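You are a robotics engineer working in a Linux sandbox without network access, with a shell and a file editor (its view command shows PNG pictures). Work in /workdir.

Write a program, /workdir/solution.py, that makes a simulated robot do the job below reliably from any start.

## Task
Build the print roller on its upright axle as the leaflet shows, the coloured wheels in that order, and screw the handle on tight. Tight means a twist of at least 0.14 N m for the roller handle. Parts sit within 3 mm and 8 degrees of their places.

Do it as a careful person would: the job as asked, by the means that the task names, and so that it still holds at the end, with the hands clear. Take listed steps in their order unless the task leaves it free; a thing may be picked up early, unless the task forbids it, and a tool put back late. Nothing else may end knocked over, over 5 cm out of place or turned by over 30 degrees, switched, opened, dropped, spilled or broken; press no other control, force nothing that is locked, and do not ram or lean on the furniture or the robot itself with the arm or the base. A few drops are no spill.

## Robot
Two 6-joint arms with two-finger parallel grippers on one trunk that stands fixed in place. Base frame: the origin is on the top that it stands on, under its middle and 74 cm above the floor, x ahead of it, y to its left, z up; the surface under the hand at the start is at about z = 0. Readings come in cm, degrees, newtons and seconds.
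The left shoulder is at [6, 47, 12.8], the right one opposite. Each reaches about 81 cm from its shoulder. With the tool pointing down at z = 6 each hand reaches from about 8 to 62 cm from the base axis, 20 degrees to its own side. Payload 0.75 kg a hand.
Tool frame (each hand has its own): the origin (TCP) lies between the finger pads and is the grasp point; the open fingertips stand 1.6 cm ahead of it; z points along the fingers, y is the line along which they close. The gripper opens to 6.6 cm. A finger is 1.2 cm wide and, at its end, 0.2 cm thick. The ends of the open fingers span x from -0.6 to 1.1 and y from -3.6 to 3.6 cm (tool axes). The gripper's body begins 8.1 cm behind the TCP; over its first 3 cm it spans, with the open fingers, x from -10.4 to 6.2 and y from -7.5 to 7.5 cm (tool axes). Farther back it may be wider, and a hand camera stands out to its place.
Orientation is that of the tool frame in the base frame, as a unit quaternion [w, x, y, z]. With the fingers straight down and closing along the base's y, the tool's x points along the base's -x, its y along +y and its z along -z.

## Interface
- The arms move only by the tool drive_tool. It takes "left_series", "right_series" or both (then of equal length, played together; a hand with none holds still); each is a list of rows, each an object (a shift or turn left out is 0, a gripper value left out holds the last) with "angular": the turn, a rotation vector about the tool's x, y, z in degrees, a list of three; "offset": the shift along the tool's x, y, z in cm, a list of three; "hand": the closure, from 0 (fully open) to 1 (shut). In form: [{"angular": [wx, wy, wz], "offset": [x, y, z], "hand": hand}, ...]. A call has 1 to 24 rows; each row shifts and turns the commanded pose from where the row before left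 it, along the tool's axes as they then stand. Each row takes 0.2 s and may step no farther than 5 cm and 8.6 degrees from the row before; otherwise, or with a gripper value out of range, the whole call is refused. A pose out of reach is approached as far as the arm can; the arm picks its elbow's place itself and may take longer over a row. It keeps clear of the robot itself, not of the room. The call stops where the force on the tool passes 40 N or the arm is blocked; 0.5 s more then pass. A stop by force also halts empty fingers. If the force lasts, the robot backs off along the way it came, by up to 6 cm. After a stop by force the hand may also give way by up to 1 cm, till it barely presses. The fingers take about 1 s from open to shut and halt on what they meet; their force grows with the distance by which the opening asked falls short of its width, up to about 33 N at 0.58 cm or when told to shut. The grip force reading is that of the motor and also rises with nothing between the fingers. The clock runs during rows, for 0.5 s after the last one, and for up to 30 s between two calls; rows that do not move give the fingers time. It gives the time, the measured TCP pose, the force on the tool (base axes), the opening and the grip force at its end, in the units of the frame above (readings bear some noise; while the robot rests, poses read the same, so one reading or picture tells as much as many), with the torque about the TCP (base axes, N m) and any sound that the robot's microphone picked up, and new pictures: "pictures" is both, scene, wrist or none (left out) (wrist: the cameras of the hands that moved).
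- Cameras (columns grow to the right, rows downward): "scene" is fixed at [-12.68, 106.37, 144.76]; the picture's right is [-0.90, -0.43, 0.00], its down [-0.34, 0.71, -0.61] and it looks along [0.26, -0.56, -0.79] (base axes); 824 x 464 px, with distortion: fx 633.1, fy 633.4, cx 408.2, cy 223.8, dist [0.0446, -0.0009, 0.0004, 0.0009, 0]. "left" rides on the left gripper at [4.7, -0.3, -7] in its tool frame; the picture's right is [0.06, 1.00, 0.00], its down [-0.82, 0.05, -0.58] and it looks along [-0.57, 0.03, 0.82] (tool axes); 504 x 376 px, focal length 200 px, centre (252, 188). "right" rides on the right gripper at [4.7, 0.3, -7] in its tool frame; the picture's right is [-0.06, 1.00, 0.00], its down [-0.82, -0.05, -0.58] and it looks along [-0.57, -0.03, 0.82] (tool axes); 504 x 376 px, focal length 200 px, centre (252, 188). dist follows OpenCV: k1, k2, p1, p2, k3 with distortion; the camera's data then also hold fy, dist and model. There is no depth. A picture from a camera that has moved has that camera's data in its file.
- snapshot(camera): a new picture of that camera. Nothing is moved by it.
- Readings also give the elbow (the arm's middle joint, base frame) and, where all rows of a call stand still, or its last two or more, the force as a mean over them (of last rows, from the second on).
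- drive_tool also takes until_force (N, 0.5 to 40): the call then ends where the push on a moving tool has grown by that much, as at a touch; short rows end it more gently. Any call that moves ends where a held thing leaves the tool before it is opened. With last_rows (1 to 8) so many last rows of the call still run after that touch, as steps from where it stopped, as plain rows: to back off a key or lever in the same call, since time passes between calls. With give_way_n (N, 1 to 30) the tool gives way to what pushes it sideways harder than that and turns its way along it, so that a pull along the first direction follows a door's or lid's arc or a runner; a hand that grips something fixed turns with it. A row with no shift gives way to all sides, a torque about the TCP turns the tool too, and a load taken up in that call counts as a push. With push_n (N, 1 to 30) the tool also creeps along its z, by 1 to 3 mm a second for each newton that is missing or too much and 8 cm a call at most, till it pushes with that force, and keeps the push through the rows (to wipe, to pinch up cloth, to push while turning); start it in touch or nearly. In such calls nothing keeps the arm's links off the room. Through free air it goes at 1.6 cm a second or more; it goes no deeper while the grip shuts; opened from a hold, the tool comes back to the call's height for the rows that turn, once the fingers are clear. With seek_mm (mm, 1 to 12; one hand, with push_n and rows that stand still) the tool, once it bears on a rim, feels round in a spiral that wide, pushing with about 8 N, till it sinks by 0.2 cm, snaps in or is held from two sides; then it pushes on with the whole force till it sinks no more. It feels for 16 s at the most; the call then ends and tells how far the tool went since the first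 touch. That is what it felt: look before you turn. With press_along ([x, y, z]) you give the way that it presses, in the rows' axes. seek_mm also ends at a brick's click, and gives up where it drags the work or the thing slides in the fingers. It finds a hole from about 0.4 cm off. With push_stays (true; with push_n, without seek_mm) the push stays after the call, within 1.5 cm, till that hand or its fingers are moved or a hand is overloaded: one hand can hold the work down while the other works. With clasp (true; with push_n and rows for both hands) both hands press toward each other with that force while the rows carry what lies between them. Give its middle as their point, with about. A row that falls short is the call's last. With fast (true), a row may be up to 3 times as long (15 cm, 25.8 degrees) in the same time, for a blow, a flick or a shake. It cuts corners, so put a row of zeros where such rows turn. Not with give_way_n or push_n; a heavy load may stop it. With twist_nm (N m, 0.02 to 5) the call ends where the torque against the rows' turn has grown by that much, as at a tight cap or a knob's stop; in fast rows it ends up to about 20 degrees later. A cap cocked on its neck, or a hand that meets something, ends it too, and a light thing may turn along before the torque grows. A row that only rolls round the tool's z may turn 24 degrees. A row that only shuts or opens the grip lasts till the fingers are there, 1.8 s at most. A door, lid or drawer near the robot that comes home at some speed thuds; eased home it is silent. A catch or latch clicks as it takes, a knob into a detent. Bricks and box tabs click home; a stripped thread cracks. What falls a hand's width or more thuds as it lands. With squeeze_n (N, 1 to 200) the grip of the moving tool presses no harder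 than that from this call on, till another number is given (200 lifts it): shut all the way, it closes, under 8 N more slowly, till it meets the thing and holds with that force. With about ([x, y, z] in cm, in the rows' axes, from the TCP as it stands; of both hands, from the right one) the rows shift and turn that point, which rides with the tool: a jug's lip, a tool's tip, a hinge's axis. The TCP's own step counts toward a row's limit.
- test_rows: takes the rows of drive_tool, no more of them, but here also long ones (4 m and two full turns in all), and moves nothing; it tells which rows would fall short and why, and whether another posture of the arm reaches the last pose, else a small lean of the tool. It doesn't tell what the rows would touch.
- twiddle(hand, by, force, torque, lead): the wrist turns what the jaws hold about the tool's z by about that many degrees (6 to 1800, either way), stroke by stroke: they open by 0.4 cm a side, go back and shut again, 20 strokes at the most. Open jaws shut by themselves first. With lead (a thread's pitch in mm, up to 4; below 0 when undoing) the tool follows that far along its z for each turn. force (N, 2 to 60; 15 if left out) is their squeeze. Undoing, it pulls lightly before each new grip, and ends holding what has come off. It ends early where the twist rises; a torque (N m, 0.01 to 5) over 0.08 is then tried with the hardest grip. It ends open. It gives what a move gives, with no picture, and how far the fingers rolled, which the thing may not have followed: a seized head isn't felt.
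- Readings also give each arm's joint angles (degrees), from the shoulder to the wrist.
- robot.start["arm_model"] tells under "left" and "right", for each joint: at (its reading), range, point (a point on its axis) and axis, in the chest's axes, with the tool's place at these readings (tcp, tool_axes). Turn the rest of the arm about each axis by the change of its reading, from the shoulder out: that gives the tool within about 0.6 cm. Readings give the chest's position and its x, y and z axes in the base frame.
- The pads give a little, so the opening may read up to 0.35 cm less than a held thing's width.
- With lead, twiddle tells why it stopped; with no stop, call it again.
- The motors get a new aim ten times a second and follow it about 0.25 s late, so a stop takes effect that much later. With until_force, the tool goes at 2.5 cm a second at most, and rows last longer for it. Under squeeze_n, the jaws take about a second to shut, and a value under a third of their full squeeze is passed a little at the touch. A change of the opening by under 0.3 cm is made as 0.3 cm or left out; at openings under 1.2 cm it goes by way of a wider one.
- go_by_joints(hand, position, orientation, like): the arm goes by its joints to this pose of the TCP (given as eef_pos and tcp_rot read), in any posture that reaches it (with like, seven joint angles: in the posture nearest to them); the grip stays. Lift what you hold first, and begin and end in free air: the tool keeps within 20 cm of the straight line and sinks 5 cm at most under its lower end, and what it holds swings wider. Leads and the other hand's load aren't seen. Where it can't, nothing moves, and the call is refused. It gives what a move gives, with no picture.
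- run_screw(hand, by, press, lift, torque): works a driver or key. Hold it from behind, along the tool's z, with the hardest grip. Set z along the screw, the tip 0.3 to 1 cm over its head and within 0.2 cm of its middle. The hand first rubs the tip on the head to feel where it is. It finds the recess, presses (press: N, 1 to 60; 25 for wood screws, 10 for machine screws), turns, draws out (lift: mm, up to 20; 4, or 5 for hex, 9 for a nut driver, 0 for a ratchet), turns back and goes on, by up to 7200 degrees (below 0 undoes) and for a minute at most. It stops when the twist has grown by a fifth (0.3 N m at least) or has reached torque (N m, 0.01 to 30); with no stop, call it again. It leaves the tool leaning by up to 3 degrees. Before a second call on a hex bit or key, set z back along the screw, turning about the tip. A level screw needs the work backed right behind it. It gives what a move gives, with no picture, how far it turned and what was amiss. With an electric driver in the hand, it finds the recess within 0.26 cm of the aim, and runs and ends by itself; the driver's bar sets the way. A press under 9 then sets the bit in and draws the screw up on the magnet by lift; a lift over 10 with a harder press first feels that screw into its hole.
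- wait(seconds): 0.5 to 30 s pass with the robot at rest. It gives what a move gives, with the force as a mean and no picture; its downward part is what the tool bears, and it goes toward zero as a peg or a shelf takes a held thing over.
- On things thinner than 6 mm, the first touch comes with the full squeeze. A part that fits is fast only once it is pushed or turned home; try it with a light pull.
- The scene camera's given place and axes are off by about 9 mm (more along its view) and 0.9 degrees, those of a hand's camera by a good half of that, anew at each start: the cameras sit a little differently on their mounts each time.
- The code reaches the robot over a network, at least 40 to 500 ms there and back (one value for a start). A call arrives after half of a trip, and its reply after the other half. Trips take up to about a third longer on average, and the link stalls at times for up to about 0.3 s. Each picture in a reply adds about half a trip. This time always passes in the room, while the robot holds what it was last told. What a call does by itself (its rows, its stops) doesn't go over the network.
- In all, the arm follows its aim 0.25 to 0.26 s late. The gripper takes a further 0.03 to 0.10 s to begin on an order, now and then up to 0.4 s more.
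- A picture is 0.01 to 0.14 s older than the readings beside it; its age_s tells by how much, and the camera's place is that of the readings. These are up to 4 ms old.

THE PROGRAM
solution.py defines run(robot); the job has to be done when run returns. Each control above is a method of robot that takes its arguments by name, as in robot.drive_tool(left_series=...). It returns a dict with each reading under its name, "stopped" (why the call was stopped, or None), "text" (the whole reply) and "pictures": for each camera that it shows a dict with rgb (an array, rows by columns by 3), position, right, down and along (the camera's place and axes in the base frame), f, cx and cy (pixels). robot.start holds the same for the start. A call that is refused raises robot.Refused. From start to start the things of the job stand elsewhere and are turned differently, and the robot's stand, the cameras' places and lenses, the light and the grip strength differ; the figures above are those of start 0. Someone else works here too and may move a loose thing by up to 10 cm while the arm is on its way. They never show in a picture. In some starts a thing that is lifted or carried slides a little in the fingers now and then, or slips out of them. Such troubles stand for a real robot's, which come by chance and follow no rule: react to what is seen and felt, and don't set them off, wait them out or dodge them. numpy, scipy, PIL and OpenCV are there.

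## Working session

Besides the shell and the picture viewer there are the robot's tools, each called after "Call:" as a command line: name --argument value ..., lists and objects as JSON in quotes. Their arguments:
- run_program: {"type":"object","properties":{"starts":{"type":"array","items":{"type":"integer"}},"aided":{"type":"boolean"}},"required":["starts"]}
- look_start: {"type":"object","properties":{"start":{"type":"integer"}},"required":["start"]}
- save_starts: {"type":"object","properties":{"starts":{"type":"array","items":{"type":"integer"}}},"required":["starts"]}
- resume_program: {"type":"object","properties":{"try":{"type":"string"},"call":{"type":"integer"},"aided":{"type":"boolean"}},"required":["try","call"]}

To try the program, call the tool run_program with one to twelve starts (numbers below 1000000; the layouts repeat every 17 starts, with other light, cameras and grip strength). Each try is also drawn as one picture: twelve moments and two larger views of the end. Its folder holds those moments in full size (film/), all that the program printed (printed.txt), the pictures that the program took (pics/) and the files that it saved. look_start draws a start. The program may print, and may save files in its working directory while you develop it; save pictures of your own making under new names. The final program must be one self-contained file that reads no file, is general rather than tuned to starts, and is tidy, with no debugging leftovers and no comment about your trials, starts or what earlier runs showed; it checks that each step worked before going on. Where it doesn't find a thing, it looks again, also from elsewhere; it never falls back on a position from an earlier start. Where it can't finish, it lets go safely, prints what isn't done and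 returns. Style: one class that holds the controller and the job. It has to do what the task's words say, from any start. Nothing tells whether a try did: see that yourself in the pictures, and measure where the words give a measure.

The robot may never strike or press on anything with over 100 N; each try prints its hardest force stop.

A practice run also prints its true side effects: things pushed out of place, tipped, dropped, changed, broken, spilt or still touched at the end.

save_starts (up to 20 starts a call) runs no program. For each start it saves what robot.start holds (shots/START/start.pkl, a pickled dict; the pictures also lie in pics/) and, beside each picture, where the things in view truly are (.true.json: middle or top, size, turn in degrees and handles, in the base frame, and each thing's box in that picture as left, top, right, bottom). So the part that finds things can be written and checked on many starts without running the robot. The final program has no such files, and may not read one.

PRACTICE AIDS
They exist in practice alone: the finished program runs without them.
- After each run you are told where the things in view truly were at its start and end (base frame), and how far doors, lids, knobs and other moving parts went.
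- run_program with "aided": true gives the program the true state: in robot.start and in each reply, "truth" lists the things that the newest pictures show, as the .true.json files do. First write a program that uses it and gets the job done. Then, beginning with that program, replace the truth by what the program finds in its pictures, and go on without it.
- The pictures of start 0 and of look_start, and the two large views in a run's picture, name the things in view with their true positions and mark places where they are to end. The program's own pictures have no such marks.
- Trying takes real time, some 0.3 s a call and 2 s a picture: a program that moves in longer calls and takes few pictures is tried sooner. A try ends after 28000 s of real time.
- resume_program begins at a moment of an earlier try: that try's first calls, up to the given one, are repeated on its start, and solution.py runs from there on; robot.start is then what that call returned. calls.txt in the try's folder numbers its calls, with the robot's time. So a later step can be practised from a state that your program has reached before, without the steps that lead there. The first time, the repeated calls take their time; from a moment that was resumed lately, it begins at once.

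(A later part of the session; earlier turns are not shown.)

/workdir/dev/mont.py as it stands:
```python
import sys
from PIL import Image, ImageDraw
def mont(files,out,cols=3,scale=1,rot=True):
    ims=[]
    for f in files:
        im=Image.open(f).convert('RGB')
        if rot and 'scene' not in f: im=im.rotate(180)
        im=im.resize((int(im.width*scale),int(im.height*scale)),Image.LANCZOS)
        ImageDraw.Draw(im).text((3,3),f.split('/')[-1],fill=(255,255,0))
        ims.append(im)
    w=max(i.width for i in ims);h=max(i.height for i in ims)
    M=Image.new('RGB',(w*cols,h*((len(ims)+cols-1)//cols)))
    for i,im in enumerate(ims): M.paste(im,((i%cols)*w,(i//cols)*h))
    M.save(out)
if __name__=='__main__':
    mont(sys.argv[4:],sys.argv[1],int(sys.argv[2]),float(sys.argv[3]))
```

```bash
cd /workdir; cat src/c_vision.py
```

```text
    # ---- Pictures ----

    def take_view(self, hand, picture):
        """A hand camera's picture with its colour masks, its slopes and the area that the fingers leave free."""
        rgb = cv2.GaussianBlur(picture["rgb"].astype(np.float32), (0, 0), 0.7)
        red, green, blue = np.moveaxis(np.log(rgb + 8), -1, 0)
        tones = np.dstack([red - green, blue - green, green])
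        wood = cv2.inRange(tones, (0.08, -0.7, 4.0), (0.5, -0.15, 6.0)) > 0
        if wood.mean() > 0.03:
            self.arms[hand].wood = np.median(tones[wood], axis=0)
        tones -= self.arms[hand].wood
        opponent = cv2.transform(rgb, np.array([[0.33, 0.33, 0.33], [0.9, -0.9, 0], [0, -0.9, 0.9]]))
        view = Record(hand=hand, joints=self.arms[hand].joints, opening=self.arms[hand].opening, rgb=rgb, tones=tones,
                      focal=picture["f"], centre=np.array([picture["cx"], picture["cy"]]) - 0.5,
                      masks={kind: cv2.inRange(tones, *zip(*ranges)) for kind, ranges in COLOURS.items()},
                      slopes=[cv2.Sobel(opponent, -1, dx, 1 - dx, scale=1 / 8) for dx in (1, 0)])
        self.mask_fingers(view)
        return view

    def mask_fingers(self, view):
        view.free = np.zeros(view.rgb.shape[:2], np.uint8)
        view.free[3:-3, 3:-3] = 255
        to_camera = np.linalg.inv(self.mount(view.hand))
        for side in (1, -1):
            corners, backs = (self.pixels(view, place(to_camera, p)) for p in self.finger_corners(side, view.opening))
            ends = corners + 900 * (backs - corners) / np.linalg.norm(backs - corners, axis=1, keepdims=True)
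            wedge = np.int32([*corners, *ends[::-1]])
            cv2.fillPoly(view.free, [wedge], 0)
            cv2.polylines(view.free, [wedge], True, 0, 5)

    @staticmethod
    def finger_corners(side, opening):
        """The two corners of a fingertip and a point on the edge behind each, in the tool frame."""
        corners = np.array([[x, opening / 2 + 0.02, TIP_Z] for x in (TIP_FAR, TIP_NEAR)])
        return corners * (1, side, 1), (corners + 2 * np.array([FAR_EDGE, NEAR_EDGE])) * (1, side, 1)

    @staticmethod
    def pixels(view, points):
        """Where points of the camera's frame lie in its picture."""
        return view.centre + view.focal * points[..., :2] / np.maximum(points[..., 2:], 1e-3)

    @staticmethod
    def sample(image, pixels):
        grid = np.clip(pixels, -9, 9999).astype(np.float32).reshape(-1, pixels.shape[-2], 2)
        return cv2.remap(image, grid, None, cv2.INTER_LINEAR).reshape(pixels.shape[:-1] + image.shape[2:])

    def camera(self, view):
        return self.tool(view.hand, view.joints) @ self.mount(view.hand)

    def project(self, view, points):
        return self.pixels(view, place(np.linalg.inv(self.camera(view)), points))

    def point_at(self, view, pixel, height):
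        """The point at this height that a pixel shows; a ray that never comes down gives a far one."""
        camera = self.camera(view)
        ray = camera[:3, :3] @ np.r_[(pixel - view.centre) / view.focal, 1]
        return camera[:3, 3] + ray * (height - camera[2, 3]) / min(ray[2], -1e-3)

    # ---- Fitting shapes to pictures ----

    @staticmethod
    def shape(kind, eye):
        """What an eye sees of a thing: its edges, and spots inside and outside its colour."""
        toward, none = heading(eye), np.empty((0, 6))
        if kind == "leaflet":
            lean, half = turn("x", 90 - LEAFLET_LEAN), LEAFLET_WIDTH / 2
            corners = place(lean, [(-half, LEAFLET_HEIGHT, 0), (-half, 0, 0), (half, 0, 0), (half, LEAFLET_HEIGHT, 0)])
            margin = [(x, y, 0) for x in (-19, -11.5, -8.5, -1.5, 1.5, 8.5, 19.7) for y in (1.6, 10.5)]
            drawn = [(x, y, 0) for x, y in WHEEL_PANELS] + list(arc(1.8, 0, 6)[:, :3] + (*TOP_VIEW_PANEL, 0))
            table = [(x, -1.5, 0) for x in (-18, -6, 6, 18)] + [(x * (half + 1.5), 0.5, 0) for x in (-1, -1, 1, 1)]
            return Record(edges=np.vstack([line(a, b, 12) for a, b in zip(corners, corners[1:])]), colour="spacer",
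                          inside=place(lean, margin), outside=np.r_[place(lean, drawn), table])
        if kind == "socket":
            edges = [arc(FLANGE_RADIUS, FLANGE_TOP, 12, toward, 220), arc(SOCKET_RADIUS, SOCKET_TOP, 8, toward, 180)]
            inside = [arc(1.6, FLANGE_TOP, 6, toward, 220), arc(2.4, SOCKET_TOP, 6, toward, 160),
                      arc(SOCKET_RADIUS, 2.0, 6, toward, 120)]
            outside = [arc(4.2, z, 2, toward, 360) for z in (1, 3, 5, 7)] + [arc(4.6, 0, 4, toward, 120)]
            return Record(edges=np.vstack(edges), inside=np.vstack(inside), outside=np.vstack(outside),
                          colour="end disc")
        if kind == "shaft":
            shaft = solid_edges([polygon(SHAFT, z, 4) for z in (SHAFT_TOP - 4, SHAFT_TOP)], eye, 10)
            shaft = shaft[shaft[:, 2] > SHAFT_TOP - 4]
            flanks = [line((x, y, CHAMFER_TOP), (x, y, STUD_TOP)) for x, y, *_ in arc(STUD_RADIUS, 0, 2, toward)]
            crown = arc(STUD_RADIUS - 0.06, STUD_TOP - 0.04, 6, toward + 180, 150)
            far = (shaft[:, 2] == SHAFT_TOP) & (shaft[:, :2] @ eye[:2] < 0)
            return Record(edges=np.vstack([shaft[~far], *flanks, crown]), inside=none, outside=none, colour=None)
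        radius, height = SIZES[kind]
        if kind == "handle":
            edges = solid_edges([polygon(HANDLE_FLATS, z, 6) for z in (0.07 - height / 2, height / 2 - 0.07)], eye, 5)
            inside = [arc(0.9, z, 6) for z in (-2, 0, 2)]
            outside = [arc(radius + 0.6, z, 2, toward) for z in range(-2, 3)]
            return Record(edges=edges, inside=np.vstack(inside), outside=np.vstack(outside), colour=kind)
        corners = polygon(HOLE, 0, 4)
        edges = [arc(radius, 0, 32), arc(radius, -height, 8, toward, 120)]
        edges += [line(corners[i - 1], corners[i], 7) for i in range(4)]
        outside = [arc(radius + 0.5, 0, 8, toward + 180, 200), arc(radius + 0.5, -height, 6, toward, 160)]
        return Record(edges=np.vstack(edges), inside=arc(radius / 2 + 0.5, 0, 16), outside=np.vstack(outside),
                      colour=kind)

    def match(self, view, shape, poses):
        """How well a shape at these poses in the camera's frame lies on edges and colour, and how much is in view."""
        pixels = self.pixels(view, place(poses, shape.edges[:, :3]))
        along = self.pixels(view, place(poses, shape.edges[:, :3] + 0.01 * shape.edges[:, 3:])) - pixels
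        along /= np.linalg.norm(along, axis=-1, keepdims=True) + 1e-9
        rightward, downwards = (self.sample(slope, pixels) for slope in view.slopes)
        strength = np.linalg.norm(rightward * along[..., 1:] - downwards * along[..., :1], axis=-1)
        free = self.sample(view.free, pixels) / 255
        edges = 0.3 + np.mean(free * (strength / (strength + 8) - 0.3), axis=-1)
        colour = np.zeros_like(edges)
        for spots, sign in ((shape.inside, 1), (shape.outside, -1)):
            if len(spots):
                pixels = self.pixels(view, place(poses, spots[:, :3]))
                shown = self.sample(view.free, pixels) / 255
                share = self.sample(view.masks[shape.colour], pixels) / 255
                colour += sign * (shown * share).sum(axis=-1) / (shown.sum(axis=-1) + 1)
        return edges, colour, free.mean(axis=-1)

    def search(self, score, pose, spread, crowd=240):
        """The best pose near this one, by evolving a crowd of steps with the given spread."""
        spread = np.array(spread, float)
        steps = self.random.normal(size=(crowd, 6)) * (spread > 0)
        steps[0] = 0
        for _ in range(3 + 3 * np.count_nonzero(spread)):
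            scores = score(pose @ step_pose(steps * spread)) - 0.003 * np.sum(steps ** 2, axis=1)
            best = steps[np.argsort(-scores)[:24]]
            a, b, c = best[self.random.integers(24, size=(3, 176))]
            steps = np.r_[best, a + self.random.uniform(0.1, 0.8, (176, 1)) * (b - c)]
        return pose @ step_pose(best[0] * spread)

    def fit(self, views, kind, pose, spread, crowd=240):
        """Fits a thing to these views, from a rough pose and the spread of its turn and shift."""
        from_cameras = [np.linalg.inv(self.camera(view)) for view in views]
        shapes = [self.shape(kind, np.linalg.inv(back @ pose)[:3, 3]) for back in from_cameras]

        def matches(poses):
            return np.mean([self.match(view, shape, back @ poses) for view, shape, back
                            in zip(views, shapes, from_cameras)], axis=0)

        def score(poses):
            edges, colour, _ = matches(poses)
            return edges + 0.4 * colour

        pose = self.search(score, pose, spread, crowd)
        edges, colour, shown = matches(pose)
        return Record(pose=pose, edges=edges, colour=colour, shown=shown)

    # ---- Calibration ----

    def note(self, view, thing, pose, point=(0, 0, 0)):
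        """Notes where a view shows a point of a thing that stands still; a thing of None is the tool itself."""
        self.sightings.append(Record(hand=HANDS.index(view.hand), joints=view.joints, thing=thing, point=point,
                                     pixel=self.project(view, place(pose, point)), view=view))

    def calibrate(self, tolerance=0.5):
        """Adjusts the arms' errors and the things' places until they explain all sightings."""
        seen = self.sightings
        things = list({id(s.thing): s.thing for s in seen if s.thing}.values())
        index = np.array([[id(t) for t in things].index(id(s.thing)) if s.thing else -1 for s in seen])
        points = np.array([place(s.thing.pose, s.point) if s.thing else s.point for s in seen])
        hands, joints, pixels = (np.array([getattr(s, name) for s in seen]) for name in ("hand", "joints", "pixel"))

        def residuals(unknowns):
            moves = np.r_[unknowns[30:].reshape(-1, 2), [[0, 0]]]
            moved = np.c_[points[:, :2] + moves[index], points[:, 2], np.ones(len(seen))]
            misses = np.zeros((len(seen), 2))
            for number, hand in enumerate(HANDS):
                self.arms[hand].errors = unknowns[15 * number:15 * number + 15] * ERROR_SIZES
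                own = hands == number
                if own.any():
                    tools = np.where(index[own, None, None] < 0, np.eye(4), self.tool(hand, joints[own]))
                    local = np.linalg.solve(tools @ self.mount(hand), moved[own, :, None])[:, :3, 0]
                    misses[own] = self.pixels(seen[own.argmax()].view, local) - pixels[own]
            return np.r_[misses.ravel() / tolerance, 0.6 * unknowns[:30]]

        start = np.r_[np.ravel([self.arms[hand].errors / ERROR_SIZES for hand in HANDS]), np.zeros(2 * len(things))]
        unknowns = least_squares(residuals, start, loss="soft_l1", ftol=1e-5, max_nfev=60).x
        misses = np.hypot(*residuals(unknowns)[:-30].reshape(-1, 2).T)
        for thing, move in zip(things, unknowns[30:].reshape(-1, 2)):
            thing.pose = shift(*move) @ thing.pose
        self.sightings = [s for s, miss in zip(seen, misses) if miss < 5 or not s.thing]
        return misses * tolerance

    def note_fingertips(self, views):
        """Finds the open fingertips in the median of one hand's views, in which the room is blurred away."""
        view = Record(**vars(views[0]))
        grey = np.median([each.tones[..., 2] for each in views], axis=0)
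        view.slopes = [40 * cv2.Sobel(np.exp(grey), -1, dx, 1 - dx, scale=1 / 8)[..., None].repeat(3, 2)
                       for dx in (1, 0)]
        view.free = np.full_like(view.free, 255)
        view.masks = {"finger": np.uint8(grey < -0.5) * 255}
        back = np.linalg.inv(self.mount(view.hand))
        for side in (1, -1):
            corners, backs = self.finger_corners(side, OPENING)
            middle = corners.mean(axis=0)
            corners, backs = corners - middle, backs - middle
            edges = np.vstack([line(*corners, 12), line(corners[0], backs[0], 12), line(corners[1], backs[1], 12)])
            inside = line(np.zeros(3), backs.mean(axis=0))
            shape = Record(edges=edges, inside=inside, outside=-inside, colour="finger")
            pose = self.search(lambda poses: np.dot((1, 0.4, 0), self.match(view, shape, back @ poses)),
                               shift(*middle), (0, 0, 3, 0.4, 0.4, 0.1), 600)
            self.note(view, None, self.tool(view.hand, view.joints) @ pose @ shift(*-middle), corners[1] + middle)

    # ---- Finding things ----

    @staticmethod
    def resting(kind, point, yaw=0.0):
        """The pose of a part that lies on the table, and the spread of a rough one."""
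        if kind == "handle":
            return shift(*point[:2], HANDLE_FLATS / 2) @ turn("z", yaw) @ turn("x", 90), (0, 50, 0, 0.4, 0, 0.4)
        return shift(*point[:2], SIZES[kind][1]) @ turn("z", yaw), (0, 0, 30, 0.4, 0.4, 0)

    def patches(self, view, kind):
        """The middles of the patches that have the colour and the size of such a part, whole and on the table."""
        radius, height = (2.0, HANDLE_FLATS) if kind == "handle" else SIZES[kind]
        body = np.r_[arc(radius, 0, 16), arc(radius, height, 16)][:, :3]
        mask = cv2.medianBlur(view.masks[kind], 3) & view.free
        clear = cv2.erode(view.free, np.ones((3, 3)))
        middles = []
        for contour in cv2.findContours(mask, cv2.RETR_EXTERNAL, cv2.CHAIN_APPROX_NONE)[0]:
            hull = cv2.moments(cv2.convexHull(contour))
            if hull["m00"] < 40 or np.mean(clear[contour[:, 0, 1], contour[:, 0, 0]] == 0) > 0.12:
                continue
            middle = self.point_at(view, np.array([hull["m10"], hull["m01"]]) / hull["m00"], height / 2)
            outline = cv2.convexHull(np.float32(self.project(view, body + (*middle[:2], 0))))
            if -12 < middle[0] < 75 and abs(middle[1]) < 75 and 0.5 < hull["m00"] / cv2.contourArea(outline) < 1.6:
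                middles.append(middle)
        return middles

    def clusters(self, views, kind, reach):
        """The patches of all views as groups of (view, middle) that lie together, the largest first."""
        patches = [(view, middle) for view in views for middle in self.patches(view, kind)]
        groups = []
        while patches:
            middles = np.array([middle for _, middle in patches])
            near = np.linalg.norm(middles[:, None] - middles, axis=2) < reach
            members = near[near.sum(axis=1).argmax()]
            groups.append([patch for patch, member in zip(patches, members) if member])
            patches = [patch for patch, member in zip(patches, members) if not member]
        return groups

    def find(self, views, kind):
        """The parts of a kind that these views show on the table, the surest first."""
        parts = []
        for group in self.clusters(views, kind, 2.0)[:STOCK[kind] + 4]:
            middle = np.median([middle for _, middle in group], axis=0)
            nearest = sorted((view for view, _ in group), key=lambda v: np.linalg.norm(self.camera(v)[:3, 3] - middle))
            fit = self.fit(nearest[:2], kind, *self.resting(kind, middle))
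            fit = self.fit(nearest[:2], kind, fit.pose, np.multiply(self.resting(kind, middle)[1], 0.3))
            if self.convincing(fit):
                parts.append(Record(kind=kind, pose=fit.pose, views=nearest, fit=fit))
        return parts

    @staticmethod
    def convincing(fit):
        return fit.edges > 0.48 and fit.colour > 0.72 and fit.shown > 0.5

    def sight(self, view, part, looseness=0.25):
        """Fits a resting part to one view and notes the sighting; gives the fit."""
        fit = self.fit([view], part.kind, part.pose, np.multiply(self.resting(part.kind, (0, 0))[1], looseness))
        if self.convincing(fit) and fit.shown > 0.8:
            self.note(view, part, fit.pose)
        return fit

    def calibrate_roughly(self, views):
        """A first calibration on the fingertips and on the colour patches of the parts that cannot be mixed up."""
        for _ in range(2):
            self.sightings = []
            for hand in HANDS:
                self.note_fingertips([view for view in views if view.hand == hand])
            self.calibrate()
        for view in views:
            self.mask_fingers(view)
        for kind in (*WHEELS, "handle"):
            for group in self.clusters(views, kind, 8.0)[:1]:
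                mark = Record(pose=shift(*np.median([middle for _, middle in group], axis=0)))
                for view, middle in group:
                    self.note(view, mark, shift(*middle))
        self.calibrate(1.5)
        self.sightings = [sighting for sighting in self.sightings if not sighting.thing]

    def showing(self, views, points):
        """The views that show these points, the nearest first."""
        shown = [view for view in views if self.sample(view.free, self.project(view, points)).mean() > 170]
        return sorted(shown, key=lambda view: np.linalg.norm(self.camera(view)[:3, 3] - np.mean(points, axis=0)))

    def find_axle(self, views):
        """The axle, found as the tall brown socket that all views agree on, or None."""
        grid = np.array(list(product(range(5, 60), range(-45, 46), (1.5, 3.0, 6.3, 7.2)))).reshape(-1, 4, 3)
        pixels = [self.project(view, grid) for view in views]
        free = [self.sample(view.free, uv) / 255 for view, uv in zip(views, pixels)]
        brown = [self.sample(view.masks["end disc"], uv) / 255 for view, uv in zip(views, pixels)]
        column = grid[np.argmax(np.multiply(free, brown).sum(axis=(0, 2)) / (np.sum(free, axis=(0, 2)) + 8))]
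        showing = self.showing(views, column)[:5]
        if len(showing) > 1:
            fit = self.fit(showing, "socket", shift(*column[0, :2]), (0, 0, 0, 1.2, 1.2, 0))
            if fit.edges > 0.35 and fit.colour > 0.35:
                return Record(pose=fit.pose, fit=fit)
        return None

    def find_leaflet(self, views):
        """The leaflet's place and the order of the wheels on it, or None."""
        fit = self.fit(views, "leaflet", shift(55) @ turn("z", -90), (0, 0, 15, 25, 12, 0), 4000)
        board = fit.pose @ turn("x", 90 - LEAFLET_LEAN)
        showing = self.showing(views, place(board, [(x, y, 0) for x in (-20, 0, 20) for y in (1, 15)]))
        if showing:
            fit = self.fit(showing, "leaflet", fit.pose, (0, 0, 2, 1.5, 1, 0))
            board = fit.pose @ turn("x", 90 - LEAFLET_LEAN)
        patch = np.array(list(product(np.linspace(-1.8, 1.8, 7), np.linspace(-0.8, 0.8, 4), [0])))
        votes = np.zeros((4, 4))
        for (panel, spot), view in product(enumerate(WHEEL_PANELS), views):
            pixels = self.project(view, place(board, patch + (*spot, 0)))
            alike = np.linalg.norm(self.sample(view.tones, pixels)[:, None, :2] - PRINTED_COLOURS, axis=2) < 0.22
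            votes[panel] += np.mean(alike & (self.sample(view.free, pixels) > 0)[:, None], axis=0)
        order = list(max(permutations(range(4)), key=lambda order: votes[range(4), order].sum()))
        if fit.colour < 0.4 or list(votes.argmax(axis=1)) != order or votes.max(axis=1).min() < 0.3:
            return None
        return Record(pose=fit.pose, wheels=[WHEELS[number] for number in order], fit=fit, votes=votes)
```

```bash
cd /workdir; cat src/d_job.py; cat src/z_dev.py; cat dev/off.py; cat dev/build.sh
```

```text
    # ---- Looking round ----

    def tour(self, hand, stations):
        """Views from those of the stations that the hand can get to."""
        views = []
        for station in stations:
            try:
                views.append(self.travel(hand, station, OPENING, look=True))
            except Trouble:
                say("station skipped", hand, station[:3, 3])  #dbg
                continue
        return views

    def look_round(self, offset=(0, 0, 0, 0, 0)):
        """Views of the whole table from both hands."""
        return [view for hand in HANDS
                for view in self.tour(hand, [self.station(hand, *np.add(spot, offset)) for spot in LOOKOUTS])]

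    def survey(self):
        """Finds the axle, the leaflet and the parts, and calibrates the arms on them."""
        views = []
        for offset in LOOKOUT_OFFSETS:
            views += self.look_round(offset)
            self.calibrate_roughly(views)
            self.parts = [part for kind, count in STOCK.items() for part in self.find(views, kind)[:count]]
            for part in self.parts:
                for view in part.views[:9]:
                    self.sight(view, part)
            misses = self.calibrate()
            say("survey", len(self.parts), len(misses), np.percentile(misses, [50, 90, 100]), *[arm.errors for arm in self.arms.values()])  #dbg
            axle, self.leaflet = self.find_axle(views), self.find_leaflet(views)
            if axle and self.leaflet and len(self.parts) == sum(STOCK.values()):
                break
        if not axle or not self.leaflet:
            raise Trouble("the axle or the leaflet was not found")
        self.axle = axle
        say("axle", axle.pose[:2, 3], axle.fit.edges, axle.fit.colour, "leaflet", self.leaflet.pose[:2, 3], self.leaflet.fit.edges, self.leaflet.fit.colour, self.leaflet.votes.ravel())  #dbg

    def axle_lookout(self, hand, swing, height=22.0):
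        """A pose from which the hand's camera looks at the tip of the axle, swung round it by some degrees."""
        yaw = heading(self.axle.pose[:2, 3] - SHOULDER[hand][:2]) + swing
        pitches = np.arange(0, -50, -6)
        tools = np.array([downward(self.axle.pose[:3, 3] + (0, 0, height), yaw, pitch) @ shift(1.0) for pitch in pitches])
        return tools[np.argmin(self.strain(hand, tools, OPENING, self.posts()) + abs(pitches + 15) / 60)]

    def measure_axle(self):
        """Measures the place of the axle's tip and the turn of its square from close by."""
        views = []
        for hand in reversed(HANDS):
            views += self.tour(hand, [self.axle_lookout(hand, swing) for swing in (-35, 0, 35)])
        fit = self.fit(views, "shaft", self.axle.pose, (0, 0, 30, 0.2, 0.2, 0), 1000) if len(views) > 1 else None
        if not fit or fit.edges < 0.36:
            raise Trouble("the tip of the axle could not be made out")
        self.axle.pose = fit.pose
        for view in views:
            self.note(view, self.axle, self.fit([view], "shaft", fit.pose, (0, 0, 0, 0.08, 0.08, 0)).pose,
                      (0, 0, CHAMFER_TOP))
        misses = self.calibrate()
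        turned = self.fit(views, "shaft", self.axle.pose, (0, 0, 4, 0.02, 0.02, 0))
        self.axle.pose = turned.pose
        say("shaft", fit.edges, turned.edges, self.axle.pose[:2, 3], wrap(heading(fit.pose[:, 0]), 90), wrap(heading(self.axle.pose[:, 0]), 90), misses[-len(views):])  #dbg

    def stack_top(self):
        return FLANGE_TOP + sum(SIZES[kind][1] for kind in self.stack)

    def update_parts(self, views):
        """Takes in the loose parts that these views show at new places."""
        for kind, count in STOCK.items():
            count -= self.stack.count(kind) + sum(bool(a.load and a.load.kind == kind) for a in self.arms.values())
            known = [part for part in self.parts if part.kind == kind]
            for part in self.find(views, kind)[:count] if count else ():
                gaps = [np.linalg.norm(part.pose[:3, 3] - other.pose[:3, 3]) for other in known]
                old = known.pop(np.argmin(gaps)) if known and min(gaps) < 12 else None
                if old and min(gaps) < 1.2:
                    continue
                if sum(other.kind == kind for other in self.parts) == count:
                    if not old:
                        continue
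                    self.forget(old)
                elif old:
                    known.append(old)
                say("new place", kind, part.pose[:3, 3], part.fit.edges, part.fit.colour)  #dbg
                self.parts.append(part)

    def forget(self, part):
        self.parts = [other for other in self.parts if other is not part]
        self.last_seen = part.pose[:3, 3]

    def lookout(self, point, swing, height):
        """The hand and the pose that suit best for looking down on a point, swung round it by some degrees."""
        options = []
        for hand, yaw, pitch in product(HANDS, range(-120, 121, 30), (-5, -20, -35)):
            tool = downward((*point[:2], height), heading(point - SHOULDER[hand]) + swing + yaw, pitch)
            options.append((self.strain(hand, tool, OPENING, self.posts()) + abs(yaw) / 60, hand, tool))
        return min(options, key=lambda option: option[0])[1:]

    def locate(self, kind):
        """The loose parts of a kind; if none is known, looks where one was last and then over the whole table."""
        searches = [lambda swing=swing: self.tour(*(lambda h, t: (h, [t]))(*self.lookout(self.last_seen, swing, 24))) for swing in (40, -70)]
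        searches += [lambda offset=offset: self.look_round(offset) for offset in LOOKOUT_OFFSETS]
        for search in searches:
            if not any(part.kind == kind for part in self.parts):
                self.update_parts(search())
        parts = [part for part in self.parts if part.kind == kind]
        if not parts:
            raise Stuck(f"no {kind} can be found")
        return parts

    # ---- Taking parts ----

    @staticmethod
    def disc_grips(kind):
        """Poses of a disc in the tool frame, held by its rim with the fingertips just above its underside."""
        height, grips, costs = SIZES[kind][1], [], []
        for pitch, yaw in product((-4, -13, -22, -31, -40), range(0, 360, 10)):
            tilt = np.radians(-pitch)
            tip = height / 9 + (TIP_NEAR - FINGER_X) * np.sin(tilt)
            level = max(height / 2, tip + 0.25)
            pad = shift(FINGER_X, 0, TIP_Z - (level - tip) / np.cos(tilt))
            grips.append(pad @ np.linalg.inv(downward((0, 0, level - height), yaw, pitch)))
            costs.append((pitch / 35) ** 2)
        return np.array(grips), np.array(costs)

    @staticmethod
    def opening_for(kind):
        return min(OPENING, 2 * SIZES[kind][0] + 1.7)

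    def pick_costs(self, hand, part, grips):
        tools, opening = part.pose @ np.linalg.inv(grips), self.opening_for(part.kind)
        return np.max([self.strain(hand, shift(z=z) @ tools, opening, self.posts(part)) for z in (0, 3, 7)], axis=0)

    def threading_costs(self, hand, kind, grips):
        """The cost of putting a disc on the axle, for each quarter turn of it and each grip."""
        levels = (STUD_TOP + 2.5, max(self.stack_top(), 9.5))
        seats = self.axle.pose @ turn("z", np.arange(4) * 90.0)[:, None] @ np.linalg.inv(grips)
        return np.max([self.strain(hand, shift(z=level + SIZES[kind][1]) @ seats, self.opening_for(kind),
                                   self.posts(self.axle)) for level in levels], axis=0)

    def choose(self, part, grips, costs_by_hand):
        """The cheapest hand and grip with a clear way to the part, and that way."""
        costs = np.array([costs_by_hand[hand] + self.pick_costs(hand, part, grips) for hand in HANDS])
        for _ in range(8):
            number, index = np.unravel_index(np.argmin(costs), costs.shape)
            if np.isinf(costs[number, index]):
                break
            hand, tool = HANDS[number], part.pose @ np.linalg.inv(grips[index])
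            self.park(HANDS[1 - number])
            path = self.route(hand, shift(z=7) @ tool, OPENING, then=[tool])
            if path is not None:
                say("choose", part.kind, part.pose[:2, 3], hand, "cost", costs[number, index], "joints", self.joints_for(hand, tool), "pitch", np.degrees(np.arcsin(tool[2, 0])))  #dbg
                return hand, grips[index], path
            costs[number, np.linalg.norm(step_between(grips[index], grips)[:, :3], axis=1) < 18] = np.inf
        return None

    def pick(self, part, hand, grip, path):
        """Looks at a part from just above, takes it and lifts it."""
        arm, opening = self.arms[hand], self.opening_for(part.kind)
        view = self.travel(hand, None, opening, look=True, path=path)
        fit = self.fit([view], part.kind, part.pose, np.multiply(self.resting(part.kind, (0, 0))[1], 0.4))
        moved = np.linalg.norm(fit.pose[:3, 3] - part.pose[:3, 3])
        say("before pick", fit.edges, fit.colour, fit.shown, "moved", step_between(part.pose, fit.pose)); show(self, view, [(part.kind, fit.pose)], "pre")  #dbg
        if not self.convincing(fit) or moved > 0.8:
            self.forget(part)
            self.update_parts([view])
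            raise Trouble(f"the {part.kind} is not where it was")
        if moved < 0.3:
            self.note(view, part, fit.pose)
            self.calibrate()
        pose = self.fit([view], part.kind, part.pose, np.multiply(self.resting(part.kind, (0, 0))[1], 0.4)).pose
        tool = pose @ np.linalg.inv(grip)
        self.glide(hand, shift(z=1.8) @ tool)
        self.glide(hand, shift(z=0.1) @ tool, 0.5)
        self.settle(hand, tool, 0.12, tries=3)
        self.grip(hand, 0)
        say("gripped", arm.opening, self.miss(hand, tool))  #dbg
        self.forget(part)
        arm.load = Record(kind=part.kind, grip=np.linalg.inv(self.tool(hand)) @ pose)
        view = self.glide(hand, shift(z=7) @ tool, look=True)
        self.check_load(view)

    def check_load(self, view):
        """Measures how the part lies in the fingers."""
        load, tool = self.arms[view.hand].load, self.tool(view.hand, view.joints)
        fit = self.fit([view], load.kind, tool @ load.grip, (3, 3, 3, 0.15, 0.15, 0.15), 600)
        grip = np.linalg.inv(tool) @ fit.pose
        say("load", fit.edges, fit.colour, fit.shown, "change", step_between(load.grip, grip), "at", grip[:3, 3]); show(self, view, [(load.kind, fit.pose)], "load")  #dbg
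        load.grip = grip

    def thread(self, hand):
        """Brings the held disc over the axle, slides it down the square shaft and lets go."""
        arm = self.arms[hand]
        load, height = arm.load, SIZES[arm.load.kind][1]
        quarter = np.argmin(self.threading_costs(hand, load.kind, load.grip[None]))

        def tool_at(level, yaw=0.0):
            return self.axle.pose @ shift(z=level + height) @ turn("z", 90 * quarter + yaw) @ np.linalg.inv(load.grip)

        self.check_load(self.travel(hand, tool_at(STUD_TOP + 2.5), look=True))
        middle = load.grip[:3, 3]
        self.glide(hand, tool_at(STUD_TOP + 0.5), 0.6)
        self.settle(hand, tool_at(STUD_TOP + 0.5), 0.15, middle)
        self.glide(hand, tool_at(CHAMFER_TOP + 0.3), 0.3)
        self.settle(hand, tool_at(CHAMFER_TOP + 0.3), 0.1, middle, 3)
        show(self, self.look(hand), [(load.kind, self.tool(hand) @ load.grip), ("shaft", self.axle.pose)], "stud")  #dbg
        self.glide(hand, tool_at(SHAFT_TOP - 0.9), 0.25, free=False)
        show(self, self.look(hand), [(load.kind, self.tool(hand) @ load.grip), ("shaft", self.axle.pose)], "shaft")  #dbg
        stud = place(np.linalg.inv(tool_at(0)) @ self.axle.pose, (0, 0, STUD_TOP))
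        lowest = max(self.stack_top() + 0.2, (BODY_Z + 0.6 - stud[2]) / -tool_at(0)[2, 2])
        say("lowest", lowest, self.stack_top())  #dbg
        self.glide(hand, tool_at(lowest), 0.6, free=False)
        show(self, self.look(hand), [(load.kind, self.tool(hand) @ load.grip)], "low")  #dbg
        self.grip(hand, self.opening_for(load.kind))
        arm.load = None
        self.stack.append(load.kind)
        view = self.glide(hand, tool_at(STUD_TOP + 2.5), look=True)
        fit = self.fit([view], load.kind, self.axle.pose @ shift(z=self.stack_top()), (0, 0, 0, 0.05, 0.05, 0.4))
        say("seated", fit.edges, fit.colour, fit.pose[:3, 3], self.stack_top()); show(self, view, [(load.kind, fit.pose)], "seated")  #dbg

    def add_disc(self, kind):
        part = self.locate(kind)[0]
        grips, costs = self.disc_grips(kind)
        choice = self.choose(part, grips, {hand: costs + self.threading_costs(hand, kind, grips).min(axis=0)
                                           for hand in HANDS})
        self.pick(part, *choice)
        self.thread(choice[0])

    def persist(self, step, *arguments):
        """Repeats a step until it works."""
        for _ in range(4):
            try:
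                return step(*arguments)
            except Trouble as trouble:
                say("TROUBLE", trouble)  #dbg
        raise Stuck("too many")

    def build(self):
        self.survey()
        self.measure_axle()
        for wheel in self.leaflet.wheels:
            self.persist(self.add_disc, wheel)
            self.persist(self.add_disc, "end disc" if wheel == self.leaflet.wheels[-1] else "spacer")
        dump_state(self, 'discs')  #dbg
        for hand in HANDS:
            self.park(hand)


def run(robot):
    RollerBuilder(robot).build()


import pickle, traceback, time as _time
np.set_printoptions(precision=2, suppress=True, linewidth=250)
_out = None
_count = [0, 0]
def say(*a):
    global _out
    if _out is None: _out = open('out.txt', 'w')
    print('[%d]' % _count[1], *[round(float(x), 2) if isinstance(x, (float, np.floating)) else x for x in a], file=_out, flush=True)
def show(b, v, items, tag):
    scale = 2
    im = cv2.resize(np.clip(v.rgb, 0, 255).astype(np.uint8), None, fx=scale, fy=scale, interpolation=cv2.INTER_CUBIC)
    for kind, pose in items:
        sh = b.shape(kind, (np.linalg.inv(pose) @ b.camera(v))[:3, 3])
        for p in np.clip((b.project(v, place(pose, sh.edges[:, :3])) + .5) * scale - .5, -99, 9999):
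            cv2.circle(im, tuple(np.int32(p * 16).tolist()), 18, (255, 0, 255), -1, cv2.LINE_AA, 4)
    _count[0] += 1
    cv2.imwrite('v%03d_%s.jpg' % (_count[0], tag), im[..., ::-1], [cv2.IMWRITE_JPEG_QUALITY, 88])
class _Tap:
    def __init__(s, robot):
        s.r, s.start = robot, robot.start
        s.f = open('log.pkl', 'wb'); pickle.dump(dict(robot.start, call='start'), s.f)
    def __getattr__(s, name):
        def call(**k):
            _count[1] += 1
            o = getattr(s.r, name)(**k)
            pickle.dump(dict(o, call=name, args=k, n=_count[1]), s.f); s.f.flush()
            return o
        return call
def dump_state(b, name):
    parts = [Record(**{k: v for k, v in vars(p).items() if k != 'views'}) for p in b.parts]
    pickle.dump(dict(n=_count[1], arms=b.arms, parts=parts, stack=b.stack, axle=b.axle, leaflet=b.leaflet), open('state_%s.pkl' % name, 'wb'))
def run(robot):
    b = RollerBuilder(_Tap(robot))
    try:
        b.build()
    except Exception:
        say(traceback.format_exc()); print(traceback.format_exc()[-300:])
    dump_state(b, 'end')
    say('cpu', _time.process_time())
"""offline helpers"""
import pickle,time,sys,glob
say=show=lambda *a:None
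exec(''.join(open(f).read() for f in sorted(glob.glob('/workdir/src/[a-y]_*.py'))))
np.set_printoptions(precision=2,suppress=True,linewidth=190)
NAMES={'dot print wheel':'yellow wheel','leaf print wheel':'green wheel','bar print wheel':'red wheel','diamond print wheel':'purple wheel','roller handle':'handle'}
def load(run,tags=None):
    L=pickle.load(open(f'/workdir/runs/{run}/log.pkl','rb')); b=RollerBuilder(Record(start=L[0])); V=[]
    return b,L
def view(b,o,h):
    b.read(o); return b.take_view(h,o['pictures'][h])
def draw(b,v,items,scale=2,crop=None):
    im=cv2.resize(np.clip(v.rgb,0,255).astype(np.uint8),None,fx=scale,fy=scale,interpolation=cv2.INTER_CUBIC)
    pts=[]
    for c in cv2.findContours(v.free,cv2.RETR_LIST,cv2.CHAIN_APPROX_SIMPLE)[0]: cv2.polylines(im,[np.int32((c+.5)*scale)],True,(90,90,255),1)
    for kind,pose in items:
        sh=b.shape(kind,(np.linalg.inv(pose)@b.camera(v))[:3,3])
        for P,col in ((sh.edges,(255,0,255)),(sh.inside,(0,255,0)),(sh.outside,(0,255,255))):
            if len(P):
                uv=(b.project(v,place(pose,P[:,:3]))+.5)*scale-.5
                if P is sh.edges: pts.append(uv)
                for p in np.clip(uv,-99,9999): cv2.circle(im,tuple(np.int32(p*16).tolist()),14,col,-1,cv2.LINE_AA,4)
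    if crop:
        c=np.vstack(pts); c=(c.min(0)+c.max(0))/2; im=cv2.getRectSubPix(im,(crop,crop),(float(round(c[0]))+.5,float(round(c[1]))+.5))
    return im[::-1,::-1]
def sheet(ims,cols,out='/tmp/a.png'):
    h,w=ims[0].shape[:2]; ims=list(ims)+[ims[0]*0]*(-len(ims)%cols)
    cv2.imwrite(out,np.vstack([np.hstack(ims[i:i+cols]) for i in range(0,len(ims),cols)])[...,::-1])
def stream(run):
    L=[]
    with open(f'/workdir/runs/{run}/log.pkl','rb') as f:
        while True:
            try: L.append(pickle.load(f))
            except EOFError: return L
def state(run,name='end'):
    L=stream(run); b=RollerBuilder(Record(start=L[0])); s=pickle.load(open(f'/workdir/runs/{run}/state_{name}.pkl','rb'))
    for k in ('arms','parts','stack','axle','leaflet'): setattr(b,k,s[k])
    return b,L
#!/bin/bash
# build.sh [extra]: dev build; build.sh final: clean build
cd /workdir
if [ "$1" = final ]; then cat src/[a-y]_*.py | grep -v '#dbg$' > solution.py; else cat src/[a-z]_*.py "$@" > solution.py; fi
python3 -m py_compile solution.py && wc -l solution.py
```

```bash
cd /workdir/runs/007_start0; ls | head -80; grep -v -e follow -e nudge out.txt | cut -c1-260 | tail -75
```

```text
calls.txt
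film
film.png
log.pkl
out.txt
pics
printed.txt
solution.py
state_discs.pkl
state_end.pkl
v001_pre.jpg
v002_load.jpg
v003_load.jpg
v004_stud.jpg
v005_shaft.jpg
v006_low.jpg
v007_seated.jpg
v008_pre.jpg
v009_load.jpg
v010_load.jpg
v011_stud.jpg
v012_shaft.jpg
v013_low.jpg
v014_seated.jpg
v015_pre.jpg
v016_load.jpg
v017_load.jpg
v018_stud.jpg
v019_shaft.jpg
v020_low.jpg
v021_seated.jpg
v022_pre.jpg
v023_load.jpg
v024_load.jpg
v025_stud.jpg
v026_shaft.jpg
v027_pre.jpg
v028_load.jpg
v029_load.jpg
v030_stud.jpg
v031_shaft.jpg
v032_low.jpg
v033_seated.jpg
v034_pre.jpg
v035_load.jpg
v036_load.jpg
v037_stud.jpg
v038_shaft.jpg
v039_low.jpg
v040_seated.jpg
v041_pre.jpg
v042_load.jpg
v043_load.jpg
v044_stud.jpg
v045_shaft.jpg
v046_low.jpg
v047_seated.jpg
v048_pre.jpg
v049_load.jpg
v050_load.jpg
v051_stud.jpg
v052_shaft.jpg
v053_low.jpg
v054_seated.jpg
v055_pre.jpg
v056_load.jpg
v057_load.jpg
v058_stud.jpg
v059_shaft.jpg
v060_low.jpg
v061_seated.jpg
[97] lowest 9.0 8.8
[102] seated 0.6 0.71 [30.26  2.8   9.61] 9.7
[103] choose green wheel [28.92 37.87] left cost 0.01 joints [-20.79  -3.65 139.    -2.04  44.28 147.88] pitch -4.0
[105] before pick 0.71 0.94 1.0 moved [ 0.    0.    2.24 -0.04  0.06  0.  ]
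[111] gripped 5.12 [-0.1   0.06 -0.01]
[112] load 0.58 0.94 0.88 change [ 0.07  0.11 -0.62 -0.01  0.11 -0.04] at [ 0.25 -0.01  0.24]
[115] load 0.59 0.94 0.88 change [-0.11  1.18 -0.62  0.06 -0.    0.03] at [ 0.3  -0.03  0.21]
[123] lowest 9.9 9.7
[128] seated 0.56 0.76 [30.22  2.8  11.34] 11.3
[129] choose spacer [25.6  17.43] left cost 0.01 joints [-56.46  13.5  115.34  -1.31  51.01 153.15] pitch -4.0
[131] before pick 0.81 0.94 1.0 moved [ 0.    0.    0.45 -0.08  0.02  0.  ]
[137] gripped 0.0 [ 0.01 -0.03 -0.05]
[138] load 0.25 0.0 0.34 change [ 0.13  0.55  0.95 -0.11  0.07  0.02] at [ 0.07 -0.05  0.79]
[141] load 0.34 0.0 0.35 change [-3.43  0.04 -2.78  0.08 -0.08 -0.1 ] at [0.18 0.   0.88]
[155] lowest 11.5 11.3
[156] STOP time_s: 313.9
left_eef_pos: [30.45, 1.5, 20.25]
left_tcp_rot: [0.087, 0.817, 0.568, -0.049]
left_force: [-2.1, 3.1, -0.1]
left_wrist_torque: [-0.03, -0.07, 0.03]
left_gripper_width: 0.02
left_grip_force: 0.4
left_joint angles: [59.9, 25.0, 0.0, 60.5, 4.8, 84.0, -50.7]
left_elbow: [15.11, 31.29, 37.5]
right_eef_pos: [26.35, -43.98, 26.08]
right_tcp_rot: [0.098, -0.012, 0.995, 0.006]
right_force: [0.0, 0.4, -0.1]
right_wrist_torque: [-0.01, 0.05, 0.0]
right_gripper_width: 6.6
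right_grip_force: 0.0
right_joint angles: [9.4, -36.0, 0.0, 116.2, -1.0, 88.7, 8.0]
right_elbow: [-6.71, -49.1, 40.61]
left joints allow a turn about the tool's z of: [120.0, -220.0]
chest position: [0.01, -0.01, 12.78]
chest axes: [[1.0, 0.0, 0.0], [0.0, 1.0, 0.0], [0.0, 0.0, 1.0]]
stops so far: 1, the hardest at 44 N
stopped in row 9 (left hand): the force on the tool passed its limit at 44 N (the readings are from after the stop); the commanded pose is now the measured one
[156] TROUBLE the left arm was stopped
[157] choose spacer [40.84 25.29] left cost 0.01 joints [-31.54  18.56 107.23  -2.02  47.39  39.55] pitch -4.0
[158] before pick 0.82 0.94 1.0 moved [ 0.    0.   -0.5   0.01  0.    0.  ]
[161] gripped 3.64 [-0.1   0.03 -0.01]
[162] load 0.59 0.94 0.86 change [-1.13  0.54  3.   -0.09 -0.01 -0.16] at [0.17 0.   1.  ]
[164] load 0.5 0.94 0.85 change [-0.19 -0.58 -0.89 -0.   -0.04 -0.08] at [0.14 0.   1.08]
[175] lowest 11.5 11.3
[180] seated 0.62 0.64 [30.27  2.82 12.54] 12.2
[184] choose red wheel [22.87 -2.47] right cost 0.97 joints [ 67.37  24.85  97.33   5.08  44.06 -18.77] pitch -13.0
[186] before pick 0.74 0.94 1.0 moved [ 0.    0.    5.3  -0.04 -0.06  0.  ]
[189] gripped 5.15 [-0.06 -0.1  -0.08]
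[190] load 0.62 0.94 0.89 change [-0.57  0.63 -0.29  0.02  0.11 -0.18] at [-0.1  -0.02  0.44]
[192] load 0.64 0.94 0.9 change [ 0.72 -0.92  0.33  0.03  0.05 -0.08] at [-0.13 -0.02  0.53]
[200] lowest 12.4 12.2
[205] seated 0.59 0.76 [30.4   2.75 13.76] 13.8
[207] new place spacer [27.63 22.9   0.9 ] 0.84 0.94
[211] choose spacer [27.63 22.9 ] left cost 0.01 joints [-47.83   8.59 122.69  -1.8   48.4  148.19] pitch -4.0
[213] before pick 0.82 0.94 1.0 moved [ 0.    0.    3.61 -0.12  0.5   0.  ]
[218] gripped 3.64 [-0.08 -0.11  0.16]
[219] load 0.55 0.94 0.87 change [ 0.2   1.07  1.77 -0.08 -0.12 -0.06] at [0.25 0.01 1.06]
[222] load 0.54 0.94 0.87 change [-0.48  0.99 -2.88 -0.01  0.01 -0.09] at [0.25 0.01 1.15]
[230] lowest 14.0 13.8
[235] seated 0.67 0.84 [30.32  2.81 14.55] 14.7
[236] choose purple wheel [43.1  16.07] left cost 0.01 joints [-39.61  30.18  87.3   -1.81  55.75  40.53] pitch -4.0
[237] before pick 0.74 0.94 1.0 moved [0.   0.   0.26 0.02 0.   0.  ]
[240] gripped 5.12 [-0.04  0.12 -0.06]
[241] load 0.62 0.94 0.89 change [-0.82  0.67 -0.78 -0.02 -0.06 -0.21] at [ 0.04 -0.    0.37]
[243] load 0.61 0.94 0.9 change [-0.41  0.06  0.11  0.01 -0.01 -0.01] at [0.03 0.   0.39]
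[252] lowest 14.9 14.7
[257] seated 0.68 0.94 [30.35  2.81 16.15] 16.3
[261] choose end disc [ 16.97 -16.53] right cost 0.21 joints [  62.     10.61  120.55   15.31   53.72 -123.77] pitch -13.0
[263] before pick 0.52 0.94 1.0 moved [ 0.    0.   13.58 -0.15 -0.16  0.  ]
[267] gripped 4.23 [-0.14 -0.15 -0.23]
[268] load 0.56 0.94 0.88 change [ 0.3   2.08 -0.89 -0.17 -0.07 -0.24] at [ 0.19 -0.01  0.93]
[271] load 0.57 0.94 0.87 change [-0.1  -0.15  0.48  0.01  0.02 -0.04] at [ 0.2  -0.03  0.96]
[279] lowest 16.5 16.3
[284] seated 0.56 0.94 [30.32  2.84 16.89] 17.2
[287] cpu 19.94
```

View /workdir/runs/007_start0/film.png

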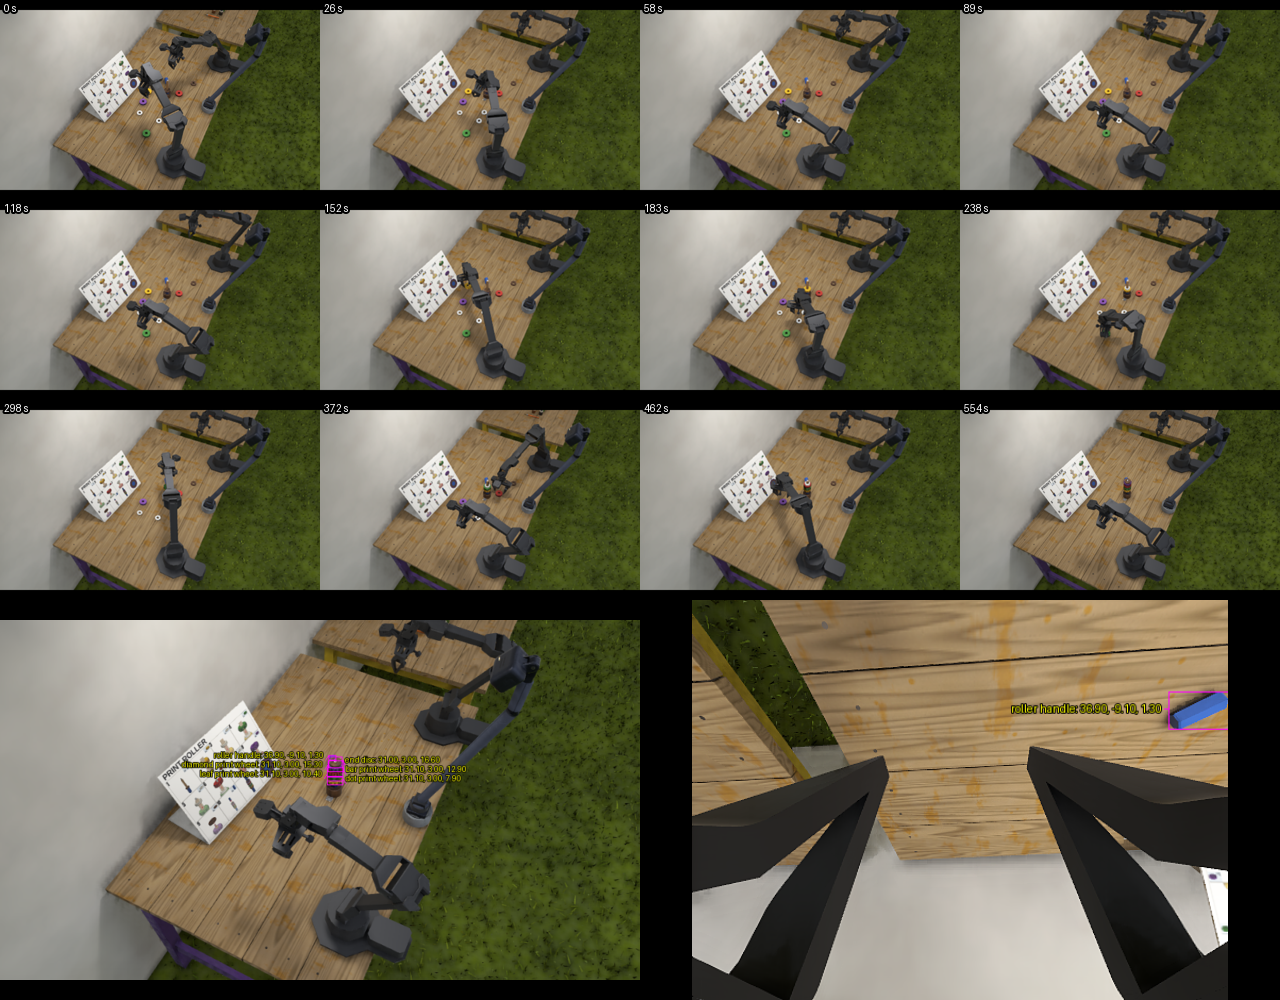

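```bash
cd /workdir/runs/007_start0; python3 ../../dev/mont.py /tmp/a.png 3 0.5 v022_pre.jpg v023_load.jpg v032_low.jpg v033_seated.jpg v060_low.jpg v061_seated.jpg; sed -n '/^\[131\]/,/^\[138\]/p' out.txt | cut -c1-220
```

```text
[131]    follow left 32 t 276.0 miss [-0.11  0.23 -0.25  0.22  0.14  0.03] xyz [ 0.05 -0.06 -0.03] F [1.3, -2.7, -1.3] w 5.51 course [1 0 1 1 0 1]
[131] before pick 0.81 0.94 1.0 moved [ 0.    0.    0.45 -0.08  0.02  0.  ]
[132]    follow left 6 t 278.3 miss [-0.11  0.31 -0.33 -0.23  0.32 -0.14] xyz [-0.08 -0.12 -0.05] F [0.3, -1.1, 0.7] w 5.51 course [1 1 1 0 0 0]
[133]    follow left 5 t 280.0 miss [-0.    0.01 -0.07 -0.23  0.05  0.4 ] xyz [-0.04 -0.06  0.03] F [0.7, -0.7, 2.1] w 5.51 course [1 1 1 1 0 1]
[134]       nudge [ 0.    0.06  0.11  0.41 -0.06 -0.36] [ 0.06  0.13 -0.08] [1 1 1 1 0 0]
[135]       nudge [ 0.03  0.27 -0.47 -0.24  0.03  0.18] [ 0.1  -0.25  0.02] [1 1 0 0 0 1]
[136]       nudge [ 0.    0.16 -0.11 -0.02 -0.07  0.05] [ 0.04 -0.06 -0.06] [1 0 1 1 0 0]
[137] gripped 0.0 [ 0.01 -0.03 -0.05]
[138]    follow left 7 t 287.0 miss [ 0.03  0.04 -0.24  0.16  0.25 -0.06] xyz [ 0.08 -0.    0.09] F [0.4, 0.4, -2.6] w 0.0 course [1 0 0 1 1 0]
```

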